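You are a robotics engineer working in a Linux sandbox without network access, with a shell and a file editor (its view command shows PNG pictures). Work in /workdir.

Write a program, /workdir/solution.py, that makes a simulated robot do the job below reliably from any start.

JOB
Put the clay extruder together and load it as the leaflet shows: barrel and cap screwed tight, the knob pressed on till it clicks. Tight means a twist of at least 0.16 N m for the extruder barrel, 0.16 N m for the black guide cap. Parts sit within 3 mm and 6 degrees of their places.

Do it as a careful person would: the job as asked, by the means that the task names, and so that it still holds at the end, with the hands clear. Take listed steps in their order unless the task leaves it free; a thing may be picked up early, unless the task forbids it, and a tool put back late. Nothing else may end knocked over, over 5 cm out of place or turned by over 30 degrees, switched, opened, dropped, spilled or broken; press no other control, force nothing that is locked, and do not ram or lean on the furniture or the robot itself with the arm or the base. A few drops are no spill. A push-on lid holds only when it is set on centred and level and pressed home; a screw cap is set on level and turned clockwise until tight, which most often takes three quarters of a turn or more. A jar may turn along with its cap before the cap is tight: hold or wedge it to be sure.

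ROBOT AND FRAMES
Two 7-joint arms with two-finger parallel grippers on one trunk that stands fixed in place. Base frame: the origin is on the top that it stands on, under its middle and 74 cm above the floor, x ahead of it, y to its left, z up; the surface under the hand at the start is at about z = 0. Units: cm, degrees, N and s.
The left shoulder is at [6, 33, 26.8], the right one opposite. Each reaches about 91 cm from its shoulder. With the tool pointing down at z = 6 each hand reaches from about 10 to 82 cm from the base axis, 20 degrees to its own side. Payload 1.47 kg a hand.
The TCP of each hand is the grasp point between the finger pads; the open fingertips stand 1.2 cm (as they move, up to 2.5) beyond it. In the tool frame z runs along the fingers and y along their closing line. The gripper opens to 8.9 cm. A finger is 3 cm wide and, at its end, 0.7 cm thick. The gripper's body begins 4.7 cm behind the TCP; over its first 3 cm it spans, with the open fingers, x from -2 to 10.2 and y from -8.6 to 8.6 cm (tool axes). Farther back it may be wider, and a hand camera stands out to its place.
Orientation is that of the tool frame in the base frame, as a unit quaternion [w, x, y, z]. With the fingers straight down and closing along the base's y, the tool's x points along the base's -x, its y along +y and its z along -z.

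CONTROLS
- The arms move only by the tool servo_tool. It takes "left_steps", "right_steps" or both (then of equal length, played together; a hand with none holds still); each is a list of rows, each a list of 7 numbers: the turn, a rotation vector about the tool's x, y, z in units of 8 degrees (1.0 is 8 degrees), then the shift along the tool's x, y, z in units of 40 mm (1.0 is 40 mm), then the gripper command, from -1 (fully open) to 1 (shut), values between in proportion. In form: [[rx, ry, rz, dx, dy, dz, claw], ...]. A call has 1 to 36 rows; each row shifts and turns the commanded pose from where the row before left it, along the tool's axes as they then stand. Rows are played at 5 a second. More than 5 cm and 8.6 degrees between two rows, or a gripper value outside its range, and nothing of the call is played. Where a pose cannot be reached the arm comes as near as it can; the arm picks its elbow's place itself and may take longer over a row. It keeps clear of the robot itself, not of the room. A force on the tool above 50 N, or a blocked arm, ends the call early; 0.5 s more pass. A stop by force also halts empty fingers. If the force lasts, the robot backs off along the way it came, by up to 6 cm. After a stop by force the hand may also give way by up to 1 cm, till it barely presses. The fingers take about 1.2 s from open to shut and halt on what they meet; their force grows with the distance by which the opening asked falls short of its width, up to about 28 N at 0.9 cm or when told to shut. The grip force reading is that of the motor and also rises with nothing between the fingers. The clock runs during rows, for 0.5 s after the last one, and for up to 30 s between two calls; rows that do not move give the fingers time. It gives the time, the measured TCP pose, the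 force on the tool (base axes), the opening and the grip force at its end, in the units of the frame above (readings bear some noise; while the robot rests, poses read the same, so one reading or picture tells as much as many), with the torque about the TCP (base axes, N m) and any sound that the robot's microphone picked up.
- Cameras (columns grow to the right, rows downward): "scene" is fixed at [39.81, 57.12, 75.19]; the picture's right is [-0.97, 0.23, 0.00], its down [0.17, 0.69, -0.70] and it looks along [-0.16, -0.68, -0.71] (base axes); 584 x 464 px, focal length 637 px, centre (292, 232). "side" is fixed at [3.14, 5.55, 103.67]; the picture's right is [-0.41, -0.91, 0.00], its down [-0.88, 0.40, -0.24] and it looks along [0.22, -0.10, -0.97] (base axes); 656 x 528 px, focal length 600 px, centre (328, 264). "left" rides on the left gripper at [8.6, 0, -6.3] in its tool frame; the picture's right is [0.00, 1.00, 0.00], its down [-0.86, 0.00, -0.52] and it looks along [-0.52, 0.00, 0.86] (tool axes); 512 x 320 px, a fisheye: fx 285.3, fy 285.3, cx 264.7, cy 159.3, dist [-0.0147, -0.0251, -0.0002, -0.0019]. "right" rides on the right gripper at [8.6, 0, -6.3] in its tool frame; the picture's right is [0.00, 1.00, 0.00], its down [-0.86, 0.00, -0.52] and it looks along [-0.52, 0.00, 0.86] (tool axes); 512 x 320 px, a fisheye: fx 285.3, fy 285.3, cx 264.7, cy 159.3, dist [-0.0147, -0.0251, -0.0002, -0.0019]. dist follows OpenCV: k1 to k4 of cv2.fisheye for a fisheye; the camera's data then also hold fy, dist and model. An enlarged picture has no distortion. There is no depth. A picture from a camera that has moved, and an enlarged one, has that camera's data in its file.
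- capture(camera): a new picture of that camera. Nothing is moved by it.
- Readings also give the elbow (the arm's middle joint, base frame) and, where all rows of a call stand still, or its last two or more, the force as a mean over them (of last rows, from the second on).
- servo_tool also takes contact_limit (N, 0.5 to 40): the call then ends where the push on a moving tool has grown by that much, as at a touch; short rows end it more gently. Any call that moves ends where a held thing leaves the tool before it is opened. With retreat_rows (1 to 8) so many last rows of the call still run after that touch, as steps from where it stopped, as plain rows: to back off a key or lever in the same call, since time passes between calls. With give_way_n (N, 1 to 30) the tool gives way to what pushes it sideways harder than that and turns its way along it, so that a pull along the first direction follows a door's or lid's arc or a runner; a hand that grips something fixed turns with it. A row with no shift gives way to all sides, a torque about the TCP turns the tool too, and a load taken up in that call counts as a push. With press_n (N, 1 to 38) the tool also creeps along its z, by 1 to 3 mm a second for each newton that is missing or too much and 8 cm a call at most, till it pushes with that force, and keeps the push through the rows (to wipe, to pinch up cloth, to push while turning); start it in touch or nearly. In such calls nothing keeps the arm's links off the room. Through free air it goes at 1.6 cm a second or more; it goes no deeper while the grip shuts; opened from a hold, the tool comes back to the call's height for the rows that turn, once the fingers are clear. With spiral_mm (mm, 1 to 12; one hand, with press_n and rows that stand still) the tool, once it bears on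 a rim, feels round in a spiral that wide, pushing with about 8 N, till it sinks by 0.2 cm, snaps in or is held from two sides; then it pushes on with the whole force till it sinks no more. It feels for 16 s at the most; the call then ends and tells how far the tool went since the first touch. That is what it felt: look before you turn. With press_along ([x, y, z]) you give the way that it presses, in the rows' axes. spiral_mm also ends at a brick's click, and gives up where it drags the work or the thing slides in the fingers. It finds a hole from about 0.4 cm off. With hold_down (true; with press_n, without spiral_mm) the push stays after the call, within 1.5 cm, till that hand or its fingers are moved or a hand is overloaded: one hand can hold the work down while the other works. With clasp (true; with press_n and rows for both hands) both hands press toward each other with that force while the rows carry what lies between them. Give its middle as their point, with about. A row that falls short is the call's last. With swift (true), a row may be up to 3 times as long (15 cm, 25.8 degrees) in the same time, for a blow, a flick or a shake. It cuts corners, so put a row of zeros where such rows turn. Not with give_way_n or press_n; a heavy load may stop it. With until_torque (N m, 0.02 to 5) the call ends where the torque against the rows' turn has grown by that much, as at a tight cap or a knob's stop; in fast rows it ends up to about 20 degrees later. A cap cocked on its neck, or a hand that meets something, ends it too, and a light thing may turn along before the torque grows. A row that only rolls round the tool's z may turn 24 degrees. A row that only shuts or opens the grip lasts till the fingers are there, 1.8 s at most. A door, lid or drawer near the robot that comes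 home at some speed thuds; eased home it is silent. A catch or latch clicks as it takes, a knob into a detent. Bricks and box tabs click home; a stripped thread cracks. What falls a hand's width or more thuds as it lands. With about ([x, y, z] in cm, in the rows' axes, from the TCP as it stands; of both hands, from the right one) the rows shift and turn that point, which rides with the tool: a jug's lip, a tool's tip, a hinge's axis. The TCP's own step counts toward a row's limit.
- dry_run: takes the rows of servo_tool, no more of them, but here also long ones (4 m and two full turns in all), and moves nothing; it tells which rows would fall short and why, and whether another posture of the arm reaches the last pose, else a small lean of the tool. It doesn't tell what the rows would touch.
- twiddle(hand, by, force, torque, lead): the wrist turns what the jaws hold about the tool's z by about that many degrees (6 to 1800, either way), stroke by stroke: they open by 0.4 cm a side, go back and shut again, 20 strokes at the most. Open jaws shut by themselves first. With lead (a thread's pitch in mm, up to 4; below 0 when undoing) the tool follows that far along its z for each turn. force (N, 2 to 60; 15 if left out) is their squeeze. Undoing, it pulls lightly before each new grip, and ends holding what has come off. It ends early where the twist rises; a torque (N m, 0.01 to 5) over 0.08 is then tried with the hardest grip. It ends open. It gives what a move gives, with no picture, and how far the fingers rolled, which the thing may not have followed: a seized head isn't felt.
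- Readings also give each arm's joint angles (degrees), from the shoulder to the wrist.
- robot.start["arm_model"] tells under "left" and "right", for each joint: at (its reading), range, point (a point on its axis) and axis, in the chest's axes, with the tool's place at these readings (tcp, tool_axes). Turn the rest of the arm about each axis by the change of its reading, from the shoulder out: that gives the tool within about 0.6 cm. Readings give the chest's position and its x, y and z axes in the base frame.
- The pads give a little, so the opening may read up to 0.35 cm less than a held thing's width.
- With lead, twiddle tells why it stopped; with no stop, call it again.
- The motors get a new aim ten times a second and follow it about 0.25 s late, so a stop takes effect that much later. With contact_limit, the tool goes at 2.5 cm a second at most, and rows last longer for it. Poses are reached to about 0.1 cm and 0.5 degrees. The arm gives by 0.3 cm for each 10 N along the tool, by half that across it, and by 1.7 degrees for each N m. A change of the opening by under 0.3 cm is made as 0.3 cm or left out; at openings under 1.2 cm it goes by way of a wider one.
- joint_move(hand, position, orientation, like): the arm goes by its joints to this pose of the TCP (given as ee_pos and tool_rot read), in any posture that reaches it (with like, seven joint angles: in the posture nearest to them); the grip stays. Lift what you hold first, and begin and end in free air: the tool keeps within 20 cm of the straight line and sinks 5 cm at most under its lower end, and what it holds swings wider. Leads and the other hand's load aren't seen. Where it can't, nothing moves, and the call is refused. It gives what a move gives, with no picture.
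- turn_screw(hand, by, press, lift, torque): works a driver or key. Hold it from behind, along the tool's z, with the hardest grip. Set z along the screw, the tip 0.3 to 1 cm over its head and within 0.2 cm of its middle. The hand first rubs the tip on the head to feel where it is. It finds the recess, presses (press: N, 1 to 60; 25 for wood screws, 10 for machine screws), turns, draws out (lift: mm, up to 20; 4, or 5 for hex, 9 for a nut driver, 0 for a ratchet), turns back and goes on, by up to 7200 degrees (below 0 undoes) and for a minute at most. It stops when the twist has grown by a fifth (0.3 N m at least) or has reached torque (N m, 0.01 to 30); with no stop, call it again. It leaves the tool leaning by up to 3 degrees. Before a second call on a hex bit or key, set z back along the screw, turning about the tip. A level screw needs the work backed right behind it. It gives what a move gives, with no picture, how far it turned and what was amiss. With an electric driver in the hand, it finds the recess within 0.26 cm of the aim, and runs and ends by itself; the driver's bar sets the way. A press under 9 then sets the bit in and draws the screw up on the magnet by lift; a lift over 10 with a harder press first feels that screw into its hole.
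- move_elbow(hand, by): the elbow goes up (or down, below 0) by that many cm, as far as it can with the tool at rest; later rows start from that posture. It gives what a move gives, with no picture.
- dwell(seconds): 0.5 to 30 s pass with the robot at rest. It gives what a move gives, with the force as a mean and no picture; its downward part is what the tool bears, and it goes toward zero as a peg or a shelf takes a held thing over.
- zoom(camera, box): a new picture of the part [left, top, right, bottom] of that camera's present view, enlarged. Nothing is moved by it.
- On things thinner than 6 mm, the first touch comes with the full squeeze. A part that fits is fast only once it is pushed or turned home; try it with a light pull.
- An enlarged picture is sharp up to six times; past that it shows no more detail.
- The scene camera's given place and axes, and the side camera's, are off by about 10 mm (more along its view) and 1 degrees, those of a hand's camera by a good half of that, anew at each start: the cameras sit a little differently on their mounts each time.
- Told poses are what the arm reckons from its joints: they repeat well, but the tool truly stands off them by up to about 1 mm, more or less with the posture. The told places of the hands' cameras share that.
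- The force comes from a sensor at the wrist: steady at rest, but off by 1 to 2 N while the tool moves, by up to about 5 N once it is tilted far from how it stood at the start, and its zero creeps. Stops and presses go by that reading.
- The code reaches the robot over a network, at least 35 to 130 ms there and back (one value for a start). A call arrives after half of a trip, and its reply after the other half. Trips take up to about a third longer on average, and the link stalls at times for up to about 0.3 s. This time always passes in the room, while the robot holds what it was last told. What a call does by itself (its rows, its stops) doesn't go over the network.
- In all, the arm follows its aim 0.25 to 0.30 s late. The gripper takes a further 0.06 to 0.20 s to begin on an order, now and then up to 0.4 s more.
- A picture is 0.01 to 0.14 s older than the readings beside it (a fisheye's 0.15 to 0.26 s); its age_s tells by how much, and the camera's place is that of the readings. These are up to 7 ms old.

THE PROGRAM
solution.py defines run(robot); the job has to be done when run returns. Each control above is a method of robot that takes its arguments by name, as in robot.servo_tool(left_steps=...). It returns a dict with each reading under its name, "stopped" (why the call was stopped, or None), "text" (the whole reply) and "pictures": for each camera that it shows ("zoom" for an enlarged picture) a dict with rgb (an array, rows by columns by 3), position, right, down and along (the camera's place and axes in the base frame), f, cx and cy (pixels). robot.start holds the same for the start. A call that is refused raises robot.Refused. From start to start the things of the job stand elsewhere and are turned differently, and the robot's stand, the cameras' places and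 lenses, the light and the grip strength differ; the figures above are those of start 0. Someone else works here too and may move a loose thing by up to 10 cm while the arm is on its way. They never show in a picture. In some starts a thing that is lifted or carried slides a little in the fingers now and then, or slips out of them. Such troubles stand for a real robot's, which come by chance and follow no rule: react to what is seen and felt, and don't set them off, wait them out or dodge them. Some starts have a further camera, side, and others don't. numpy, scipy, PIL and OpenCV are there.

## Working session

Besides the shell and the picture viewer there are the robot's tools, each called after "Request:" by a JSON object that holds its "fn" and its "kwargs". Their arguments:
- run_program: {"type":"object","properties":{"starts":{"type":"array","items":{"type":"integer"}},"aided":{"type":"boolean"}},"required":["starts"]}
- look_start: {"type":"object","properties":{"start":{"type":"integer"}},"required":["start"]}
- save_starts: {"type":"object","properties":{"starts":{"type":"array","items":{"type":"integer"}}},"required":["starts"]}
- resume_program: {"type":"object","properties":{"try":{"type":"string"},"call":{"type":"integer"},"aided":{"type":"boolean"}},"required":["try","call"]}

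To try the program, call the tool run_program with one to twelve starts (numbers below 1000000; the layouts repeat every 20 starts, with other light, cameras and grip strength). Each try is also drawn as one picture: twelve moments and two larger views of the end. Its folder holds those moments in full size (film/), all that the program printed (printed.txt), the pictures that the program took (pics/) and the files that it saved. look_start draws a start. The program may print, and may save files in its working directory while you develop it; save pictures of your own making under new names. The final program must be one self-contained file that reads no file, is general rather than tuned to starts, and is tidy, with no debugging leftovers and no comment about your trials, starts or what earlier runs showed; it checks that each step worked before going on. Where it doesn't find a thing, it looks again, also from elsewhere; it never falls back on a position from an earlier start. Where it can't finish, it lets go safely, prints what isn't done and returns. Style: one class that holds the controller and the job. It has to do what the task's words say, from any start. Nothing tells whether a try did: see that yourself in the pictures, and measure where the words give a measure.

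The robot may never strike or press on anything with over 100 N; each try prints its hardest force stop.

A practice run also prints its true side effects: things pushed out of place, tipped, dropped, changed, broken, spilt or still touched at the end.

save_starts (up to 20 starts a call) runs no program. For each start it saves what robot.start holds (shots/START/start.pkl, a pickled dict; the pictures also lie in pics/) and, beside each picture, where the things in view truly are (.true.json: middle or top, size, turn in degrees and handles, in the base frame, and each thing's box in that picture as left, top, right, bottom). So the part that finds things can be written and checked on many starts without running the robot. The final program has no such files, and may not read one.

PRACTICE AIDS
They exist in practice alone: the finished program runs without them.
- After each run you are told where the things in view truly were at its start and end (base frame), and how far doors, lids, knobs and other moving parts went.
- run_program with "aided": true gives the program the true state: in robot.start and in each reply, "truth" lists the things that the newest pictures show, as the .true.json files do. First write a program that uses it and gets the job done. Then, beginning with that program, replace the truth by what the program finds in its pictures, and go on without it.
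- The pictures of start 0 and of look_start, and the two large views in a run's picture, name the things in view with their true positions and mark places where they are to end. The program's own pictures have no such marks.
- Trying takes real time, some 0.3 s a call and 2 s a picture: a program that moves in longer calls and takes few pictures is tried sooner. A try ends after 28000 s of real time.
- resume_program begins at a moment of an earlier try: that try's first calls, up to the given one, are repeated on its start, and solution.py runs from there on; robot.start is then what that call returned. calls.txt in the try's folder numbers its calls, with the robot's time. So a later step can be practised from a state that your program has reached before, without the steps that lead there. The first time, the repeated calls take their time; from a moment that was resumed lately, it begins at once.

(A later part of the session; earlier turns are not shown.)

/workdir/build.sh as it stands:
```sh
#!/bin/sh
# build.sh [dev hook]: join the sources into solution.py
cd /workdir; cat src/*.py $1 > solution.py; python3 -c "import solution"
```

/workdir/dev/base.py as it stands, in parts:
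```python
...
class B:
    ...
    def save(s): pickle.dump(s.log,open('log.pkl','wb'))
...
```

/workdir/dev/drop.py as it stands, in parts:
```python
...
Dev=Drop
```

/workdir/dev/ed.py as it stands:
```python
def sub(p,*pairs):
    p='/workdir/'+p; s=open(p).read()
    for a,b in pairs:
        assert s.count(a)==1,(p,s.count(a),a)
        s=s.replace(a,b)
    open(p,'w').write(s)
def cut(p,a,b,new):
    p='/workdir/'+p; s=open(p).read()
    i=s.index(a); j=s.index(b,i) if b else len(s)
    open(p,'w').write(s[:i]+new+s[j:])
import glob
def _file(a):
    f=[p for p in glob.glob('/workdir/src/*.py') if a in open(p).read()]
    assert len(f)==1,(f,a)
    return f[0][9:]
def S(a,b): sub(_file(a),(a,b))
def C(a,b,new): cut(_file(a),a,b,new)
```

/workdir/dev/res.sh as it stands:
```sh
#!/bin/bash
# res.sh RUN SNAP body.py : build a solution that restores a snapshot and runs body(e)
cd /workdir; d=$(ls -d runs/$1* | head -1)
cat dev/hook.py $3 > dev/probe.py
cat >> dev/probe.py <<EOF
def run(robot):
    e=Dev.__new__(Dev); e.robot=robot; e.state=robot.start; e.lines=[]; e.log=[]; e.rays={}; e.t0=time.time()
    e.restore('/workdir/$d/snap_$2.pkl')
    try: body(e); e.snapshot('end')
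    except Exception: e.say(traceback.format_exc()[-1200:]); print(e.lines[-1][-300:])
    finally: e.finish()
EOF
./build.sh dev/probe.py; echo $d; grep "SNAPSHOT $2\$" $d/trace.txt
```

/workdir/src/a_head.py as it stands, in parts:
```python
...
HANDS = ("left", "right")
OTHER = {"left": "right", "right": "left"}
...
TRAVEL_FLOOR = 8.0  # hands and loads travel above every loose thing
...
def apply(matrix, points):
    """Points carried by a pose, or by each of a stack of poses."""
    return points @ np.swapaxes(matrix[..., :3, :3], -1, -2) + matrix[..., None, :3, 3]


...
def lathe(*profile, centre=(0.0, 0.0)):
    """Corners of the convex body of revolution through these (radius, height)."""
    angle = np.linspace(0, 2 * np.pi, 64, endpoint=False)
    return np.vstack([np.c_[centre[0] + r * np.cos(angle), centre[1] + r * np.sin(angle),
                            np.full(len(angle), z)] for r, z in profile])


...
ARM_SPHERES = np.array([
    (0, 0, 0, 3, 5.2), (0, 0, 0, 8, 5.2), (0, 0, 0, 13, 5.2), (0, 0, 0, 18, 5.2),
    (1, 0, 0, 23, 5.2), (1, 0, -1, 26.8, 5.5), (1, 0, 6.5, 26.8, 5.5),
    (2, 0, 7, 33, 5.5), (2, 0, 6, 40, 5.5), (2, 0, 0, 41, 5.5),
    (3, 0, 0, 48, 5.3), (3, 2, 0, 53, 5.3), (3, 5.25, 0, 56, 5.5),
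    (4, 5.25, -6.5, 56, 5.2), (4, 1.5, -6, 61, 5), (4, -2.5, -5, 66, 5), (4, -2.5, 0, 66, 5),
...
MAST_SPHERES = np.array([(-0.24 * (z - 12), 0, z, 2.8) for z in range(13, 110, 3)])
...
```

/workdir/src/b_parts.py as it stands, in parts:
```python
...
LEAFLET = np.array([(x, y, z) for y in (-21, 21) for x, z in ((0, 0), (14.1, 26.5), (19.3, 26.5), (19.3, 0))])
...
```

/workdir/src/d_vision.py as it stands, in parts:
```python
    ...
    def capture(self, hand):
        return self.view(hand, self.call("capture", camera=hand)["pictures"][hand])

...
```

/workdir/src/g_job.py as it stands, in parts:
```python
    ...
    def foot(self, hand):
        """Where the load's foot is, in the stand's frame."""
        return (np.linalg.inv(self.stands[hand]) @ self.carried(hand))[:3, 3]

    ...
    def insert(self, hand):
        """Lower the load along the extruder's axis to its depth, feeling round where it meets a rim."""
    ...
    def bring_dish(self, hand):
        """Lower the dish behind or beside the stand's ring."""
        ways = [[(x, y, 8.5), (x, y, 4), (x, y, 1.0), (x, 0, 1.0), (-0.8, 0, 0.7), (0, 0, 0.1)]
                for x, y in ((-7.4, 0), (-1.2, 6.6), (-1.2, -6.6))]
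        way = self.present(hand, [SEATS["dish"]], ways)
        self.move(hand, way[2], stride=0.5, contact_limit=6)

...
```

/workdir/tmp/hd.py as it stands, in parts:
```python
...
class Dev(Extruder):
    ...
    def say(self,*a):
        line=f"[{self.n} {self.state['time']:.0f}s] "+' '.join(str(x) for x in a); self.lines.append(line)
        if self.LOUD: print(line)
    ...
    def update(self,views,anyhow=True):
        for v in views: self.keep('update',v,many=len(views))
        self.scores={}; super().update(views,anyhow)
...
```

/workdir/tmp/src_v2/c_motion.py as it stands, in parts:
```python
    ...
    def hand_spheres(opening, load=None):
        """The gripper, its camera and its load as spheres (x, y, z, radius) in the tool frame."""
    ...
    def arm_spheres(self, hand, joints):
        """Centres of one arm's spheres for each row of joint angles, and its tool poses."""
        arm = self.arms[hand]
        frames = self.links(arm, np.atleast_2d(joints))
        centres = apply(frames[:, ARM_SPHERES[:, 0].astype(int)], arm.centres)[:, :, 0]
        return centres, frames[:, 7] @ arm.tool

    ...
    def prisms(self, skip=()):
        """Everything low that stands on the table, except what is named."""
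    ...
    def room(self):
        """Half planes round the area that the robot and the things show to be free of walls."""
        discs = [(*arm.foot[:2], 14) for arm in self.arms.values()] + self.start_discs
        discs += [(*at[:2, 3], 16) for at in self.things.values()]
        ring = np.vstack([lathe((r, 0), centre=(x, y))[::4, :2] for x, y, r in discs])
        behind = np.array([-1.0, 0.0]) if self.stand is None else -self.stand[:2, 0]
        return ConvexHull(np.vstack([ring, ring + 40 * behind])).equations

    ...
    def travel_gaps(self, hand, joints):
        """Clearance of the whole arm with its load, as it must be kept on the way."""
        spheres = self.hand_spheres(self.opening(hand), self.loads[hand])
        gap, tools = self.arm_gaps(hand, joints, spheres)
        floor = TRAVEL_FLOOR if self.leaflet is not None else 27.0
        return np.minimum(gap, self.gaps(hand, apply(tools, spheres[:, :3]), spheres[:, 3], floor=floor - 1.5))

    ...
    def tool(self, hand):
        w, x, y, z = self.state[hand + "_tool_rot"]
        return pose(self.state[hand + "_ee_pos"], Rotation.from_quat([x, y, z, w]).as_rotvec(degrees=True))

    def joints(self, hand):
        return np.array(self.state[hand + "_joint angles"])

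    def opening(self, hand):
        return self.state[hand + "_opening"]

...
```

```bash
cd /workdir && cat > tmp/b.py <<'EOF'
def body(e):
    old=Dev.call
    def call(self,control,**a):
        j0=self.joints('left')
        r=old(self,control,**a)
        if control=='joint_move':
            self.say('JM',j0,'like',np.array(a['like']),'got',self.joints('left'),'tool',self.tool('left')[:3,3],r['text'][-200:].replace('\n',' | '))
            s=np.linspace(0,1,11)[:,None]; self.say('gaps',self.travel_gaps('left',j0+s*(np.array(a['like'])-j0)))
            self.robot.capture(camera='scene')
        return r
    Dev.call=call
    e.robot.capture(camera='scene')
    e.bring_dish('left')
EOF
dev/res.sh 030_start64 dish2_held tmp/b.py
```

```text
runs/030_start64
[104 170s] SNAPSHOT dish2_held
```

Request:
{"fn": "resume_program", "kwargs": {"try": "030_start64", "call": 104, "aided": true}}

```text
start 64: the program ran to its end; ended at 180 s after 8 calls; force stops 0; side effects: ext dish is still touched; picture: runs/031_start64/film.png
truly, at the start (base frame, cm): catch dish middle [48.3, 29.0, 0.9], turned 101.0 degrees; red die middle [16.1, 10.4, 0.7], turned -37.0 degrees; brown clay plug middle [44.2, 2.0, 1.2], turned -145.0 degrees; white clay plug middle [43.4, -24.3, 1.2], turned -82.0 degrees; plunger middle [43.3, -5.4, 3.4], turned 16.0 degrees; extruder barrel middle [34.8, 16.4, 2.5], turned -118.0 degrees; black guide cap middle [22.9, -23.6, 0.8], turned 52.0 degrees; orange palm knob middle [44.4, -17.8, 1.1], turned 94.0 degrees; clay extruder leaflet middle [58.1, -6.8, 13.3], turned -90.0 degrees; yellow die middle [27.5, 30.0, 0.7], turned -90.0 degrees; green die middle [26.5, 16.0, 0.7], turned -90.0 degrees
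truly, at the end (base frame, cm): catch dish middle [29.2, -5.5, 2.8], turned -90.0 degrees; red die middle [16.1, 10.4, 0.7], turned -37.0 degrees; brown clay plug middle [40.3, 0.1, 1.2], turned 118.0 degrees; white clay plug middle [27.9, -34.1, 1.2], turned -137.0 degrees; plunger middle [13.2, -22.9, 3.4], turned -87.0 degrees; extruder barrel middle [34.8, 16.4, 2.5], turned -118.0 degrees; black guide cap middle [18.5, -28.4, 0.8], turned 64.0 degrees; orange palm knob middle [23.5, -31.1, 1.1], turned 38.0 degrees; green die middle [26.5, 16.0, 0.7], turned -90.0 degrees; clay extruder leaflet middle [35.8, -26.0, 13.3], turned -37.0 degrees; yellow die middle [27.5, 30.0, 0.7], turned -90.0 degrees
```

```bash
cd /workdir && cut -c1-420 runs/031*/trace.txt; ls runs/031*/pics | tail; python3 - <<'EOF'
from PIL import Image
import glob
f=sorted(glob.glob('runs/031*/pics/*scene.png'))[-3:]
g=Image.new('RGB',(584*3,464))
for k,p in enumerate(f): g.paste(Image.open(p),(k*584,0))
g.save('tmp/g.png')
EOF
```

```text
[105 172s] JM [  6.2  12.4   1.2 116.9  -0.1  50.9  17. ] like [ 33.07   7.25   1.91 124.92   1.03  48.34 -51.07] got [ 29.5   7.4   5.5 124.8   0.7  48.4 -50.8] tool [44.25  5.86 13.14]  | right_joint angles: [-0.4, -29.8, 0.2, 74.8, 0.3, 60.2, -126.4] | right_elbow: [-4.0, -32.89, 54.79] | chest position: [-0.01, -0.0, 26.78] | chest axes: [[1.0, 0.0, 0.0], [0.0, 1.0, 0.0], [0.0, 0.0, 1.0]]
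[105 172s] gaps [-13.09 -11.19  -8.98  -6.47  -3.68  -1.92   0.05   1.42   2.3    3.28   3.61]
[106 175s] JM [ 29.5   7.4   5.5 124.8   0.7  48.4 -50.8] like [  59.94    2.1     2.62  132.93    2.17   45.78 -119.14] got [  50.     2.    12.5  133.     2.    45.8 -119.2] tool [25.47 -5.59 12.38]  | right_joint angles: [-0.4, -29.8, 0.2, 74.8, 0.3, 60.2, -126.4] | right_elbow: [-4.0, -32.89, 54.79] | chest position: [-0.01, -0.0, 26.78] | chest axes: [[1.0, 0.0, 0.0], [0.0, 1.0, 0.0], [0.0, 0.0, 1.0]]
[106 175s] gaps [3.57 3.5  3.43 3.32 2.93 2.85 2.75 2.68 2.6  2.52 2.8 ]
[108 176s] feel dish q 0.51 0.51 open 4.99 d [ 0.1 -0.   0.4] [ 0.   4.8 -0.1] mid [-3.76  0.01  2.43] err [ 0.09 -0.09 -0.  ] true z 9.8 tilt 6 yaw -90.0 vs -0
[109 180s]   ~ servo l 16 [-7.04 -6.55  5.04] yaw 0.1 [2.75 0.12] F [-0.7, 0.1, -0.2] [-0.03, -0.08, -0.01] o 4.99 27.8 {'the left wrist leant on something, up to 19 N': ''} miss [-0.    0.06  0.11]
[109 180s] SNAPSHOT end
[109 180s] real 10s
126_zoom.json
126_zoom.png
127_scene.json
127_scene.png
129_scene.json
129_scene.png
131_scene.json
131_scene.png
133_zoom.json
133_zoom.png
```

View /workdir/tmp/g.png

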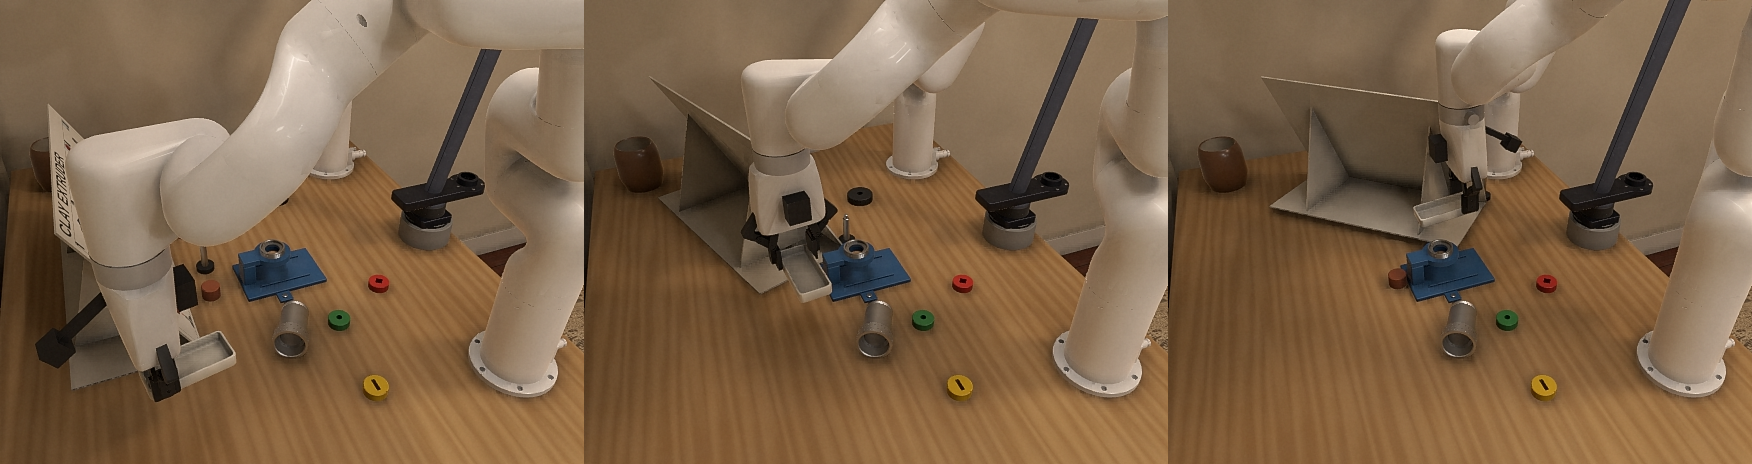

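```bash
cd /workdir && cat > tmp/e.py <<'EOF'
import sys; sys.path.insert(0,'dev')
from ed import *
# ---- clearance per obstacle
C('    def room(self):','    # ---- planning ----','''    def room(self):
        """Half planes round the area that the robot and the things have shown to be free of walls."""
        self.open_floor.update((*at[:2, 3].round(), 16) for at in self.things.values())
        ring = np.vstack([lathe((r, 0), centre=(x, y))[::4, :2] for x, y, r in self.open_floor])
        behind = np.array([-1.0, 0.0]) if self.stand is None else -self.stand[:2, 0]
        return ConvexHull(np.vstack([ring, ring + 40 * behind])).equations

    def gaps(self, hand, centres, radii, skip=(), floor=0.0):
        """For each set of spheres, its distance from each obstacle but the hand's own arm."""
        x, y, z = np.moveaxis(centres.astype(np.float32), -1, 0)
        found = [z - floor]
        for px, py, cos, sin, half_x, half_y, rounding, low, high in self.prisms(skip).astype(np.float32):
            along = np.abs((x - px) * cos + (y - py) * sin) - half_x
            across = np.abs((y - py) * cos - (x - px) * sin) - half_y
            side = np.hypot(np.maximum(along, 0), np.maximum(across, 0)) - rounding
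            found.append(np.hypot(np.maximum(side, 0), np.maximum(np.maximum(low - z, z - high), 0)))
        walls = self.room()
        found.append(2 - (centres[..., :2] @ walls[:, :2].T + walls[:, 2]).max(axis=-1))
        if self.leaflet is not None:
            faces = ConvexHull(apply(self.leaflet, LEAFLET)).equations
            found.append((centres @ faces[:, :3].T + faces[:, 3]).max(axis=-1) - 0.7)
        others = np.vstack([self.body(OTHER[hand], folded=OTHER[hand] == self.busy), MAST_SPHERES])
        squares = (centres ** 2).sum(-1)[..., None] - 2 * centres @ others[:, :3].T + (others[:, :3] ** 2).sum(-1)
        found.append((np.sqrt(np.maximum(squares, 0)) - others[:, 3]).min(axis=-1) - 1.0)
        return np.stack([(gap - radii).min(axis=-1) for gap in found], axis=-1)

    def arm_gaps(self, hand, joints, spheres):
        """Clearance of the arm's links from each obstacle, and of its far end from its own shoulder."""
        centres, tools = self.arm_spheres(hand, joints)
        link, radii = ARM_SPHERES[:, 0], ARM_SPHERES[:, 4]
        outer = self.gaps(hand, centres[:, link >= 2], radii[link >= 2] + 1, ["feet"], TRAVEL_FLOOR - 2)
        far = np.concatenate([centres[:, link >= 5], apply(tools, spheres[:, :3])], axis=1)
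        far_radii = np.r_[radii[link >= 5], spheres[:, 3]]
        spans = np.linalg.norm(far[:, :, None] - centres[:, None, link <= 2], axis=-1)
        return np.c_[outer, (spans - far_radii[:, None] - radii[link <= 2]).min(axis=(1, 2)) - 0.5]

    def travel_gaps(self, hand, joints):
        """Clearance of the whole arm with its load from each obstacle, as it must be kept on the way."""
        spheres = self.hand_spheres(self.opening(hand), self.loads[hand])
        floor = TRAVEL_FLOOR if self.leaflet is not None else 27.0
        centres = apply(self.tools(hand, joints), spheres[:, :3])
        return np.c_[self.arm_gaps(hand, joints, spheres), self.gaps(hand, centres, spheres[:, 3], floor=floor - 1.5)]

''')
S('gap = self.gaps(hand, centres, spheres[:, 3], skip, floor=-50).min(axis=1)','gap = self.gaps(hand, centres, spheres[:, 3], skip, floor=-50).min(axis=(1, 2))')
S('self.arm_gaps(hand, joints, spheres)[0])','self.arm_gaps(hand, joints, spheres).min(axis=1))')
S('''            need = np.minimum((ends - 0.2 + from_ends / 15).min(axis=1), 1.5)''','''            need = np.minimum((ends - 0.2 + from_ends[..., None] / 15).min(axis=1), 1.5)''')
S('(self.travel_gaps(hand, extra) > 0.3)]','(self.travel_gaps(hand, extra).min(axis=1) > 0.3)]')
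S('np.minimum(self.travel_gaps(hand, folds), 2.5)','np.minimum(self.travel_gaps(hand, folds).min(axis=1), 2.5)')
S('self.travel_gaps(hand, self.joints(hand))[0] > 1.5','self.travel_gaps(hand, self.joints(hand)).min() > 1.5')
S('np.zeros(1), [name], floor=-50)\n','np.zeros(1), [name], floor=-50).min(axis=1)\n')
S('''        self.start_discs = [(x, y, r + 2) for hand in HANDS for x, y, _, r in self.body(hand)]''',
'''        self.open_floor = {(x, y, r + 2) for hand in HANDS for x, y, _, r in self.body(hand)}
        self.open_floor.update((*arm.foot[:2], 14) for arm in self.arms.values())''')
EOF
python3 tmp/e.py; grep -h "not seen in the fingers" -B3 runs/030_start6[023]/trace.txt | cut -c1-170; grep -n "pinch\|waist\|\.width" src/*.py | cut -c1-170
```

```text
[94 151s] feel dish q 0.76 0.76 open 5.01 d [-0.  0. -0.] [ 0.  -0.1 -0. ] mid [ 3.78 -0.01  1.88] err [-0.07  0.03  0.12] true z 2.6 tilt 0 yaw 90.0 vs -0
[95 155s]   ~ servo r 15 [-6.91  0.01  4.54] yaw -180.1 [-0.23 -0.11] F [0.3, 0.4, -0.2] [-0.06, 0.06, 0.0] o 5.01 27.5  miss [ 0.    0.02 -0.05]
[96 155s] feel dish q 0.14 0.14 open 5.01 d [0.   0.   0.01] [-0.   0.1  0. ] mid [ 3.78 -0.01  1.89] err [-0.07  0.04  0.04] true z 2.6 tilt 0 yaw 90.0 vs -0
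[96 155s] TROUBLE the dish is not seen in the fingers
--
[127 210s] feel dish q 0.66 0.66 open 5.0 d [ 0. -0.  0.] [-0.  0.  0.] mid [ 3.63 -0.    2.14] err [ 0.01 -0.02  0.01] true z 2.7 tilt 0 yaw 90.0 vs -0
[128 214s]   ~ servo l 15 [-6.96  0.09  4.66] yaw -180.2 [2.75 0.22] F [0.5, 0.0, -0.6] [0.01, 0.08, -0.01] o 5.0 26.8  miss [-0.03  0.11  0.01]
[129 214s] feel dish q 0.19 0.19 open 5.0 d [-0. -0.  0.] [-0.  0. -0.] mid [ 3.63 -0.    2.14] err [-0.04 -0.04  0.1 ] true z 2.6 tilt 0 yaw 90.0 vs -0
[129 214s] TROUBLE the dish is not seen in the fingers
--
[125 215s] feel dish q 0.69 0.69 open 5.0 d [-0.  0. -0.] [-0.  0. -0.] mid [3.82 0.   1.96] err [ 0.04 -0.    0.01] true z 2.7 tilt 0 yaw -90.0 vs 0
[126 219s]   ~ servo r 15 [-6.52 -0.    4.37] yaw -180.1 [0.12 0.23] F [0.0, 0.2, -0.2] [-0.04, 0.0, -0.02] o 5.0 26.8  miss [ 0.05 -0.01  0.02]
[127 219s] feel dish q 0.14 0.14 open 5.0 d [ 0. -0.  0.] [-0.   0.1 -0. ] mid [ 3.82 -0.    1.96] err [-0.01  0.03  0.01] true z 2.4 tilt 0 yaw -90.0 vs 0
[127 219s] TROUBLE the dish is not seen in the fingers
src/b_parts.py:27:                           width=grip[0], pinch=grip[1], waist=grip[2],
src/f_handle.py:10:        tip = fingertip(part.width)
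src/f_handle.py:11:        corners = np.array([(x, side * (part.width + LEEWAY + 1.4) / 2, tip) for x in (-1.55, 1.55) for side in (-1, 1)])
src/f_handle.py:12:        spot = np.array([[0, 0, part.pinch + 0.5 if standing else part.waist]])
src/f_handle.py:40:        spheres = self.hand_spheres(PARTS[name].width + LEEWAY)
src/f_handle.py:61:        spheres = self.hand_spheres(PARTS[name].width + LEEWAY, load)
src/f_handle.py:106:            self.set_opening(hand, PARTS[name].width + LEEWAY)
src/f_handle.py:168:        return abs(self.opening(hand) + 0.1 - PARTS[self.loads[hand].name].width) < 0.4
src/f_handle.py:209:        self.set_opening(hand, max(PARTS[name].width, self.opening(hand)) + LEEWAY)
```

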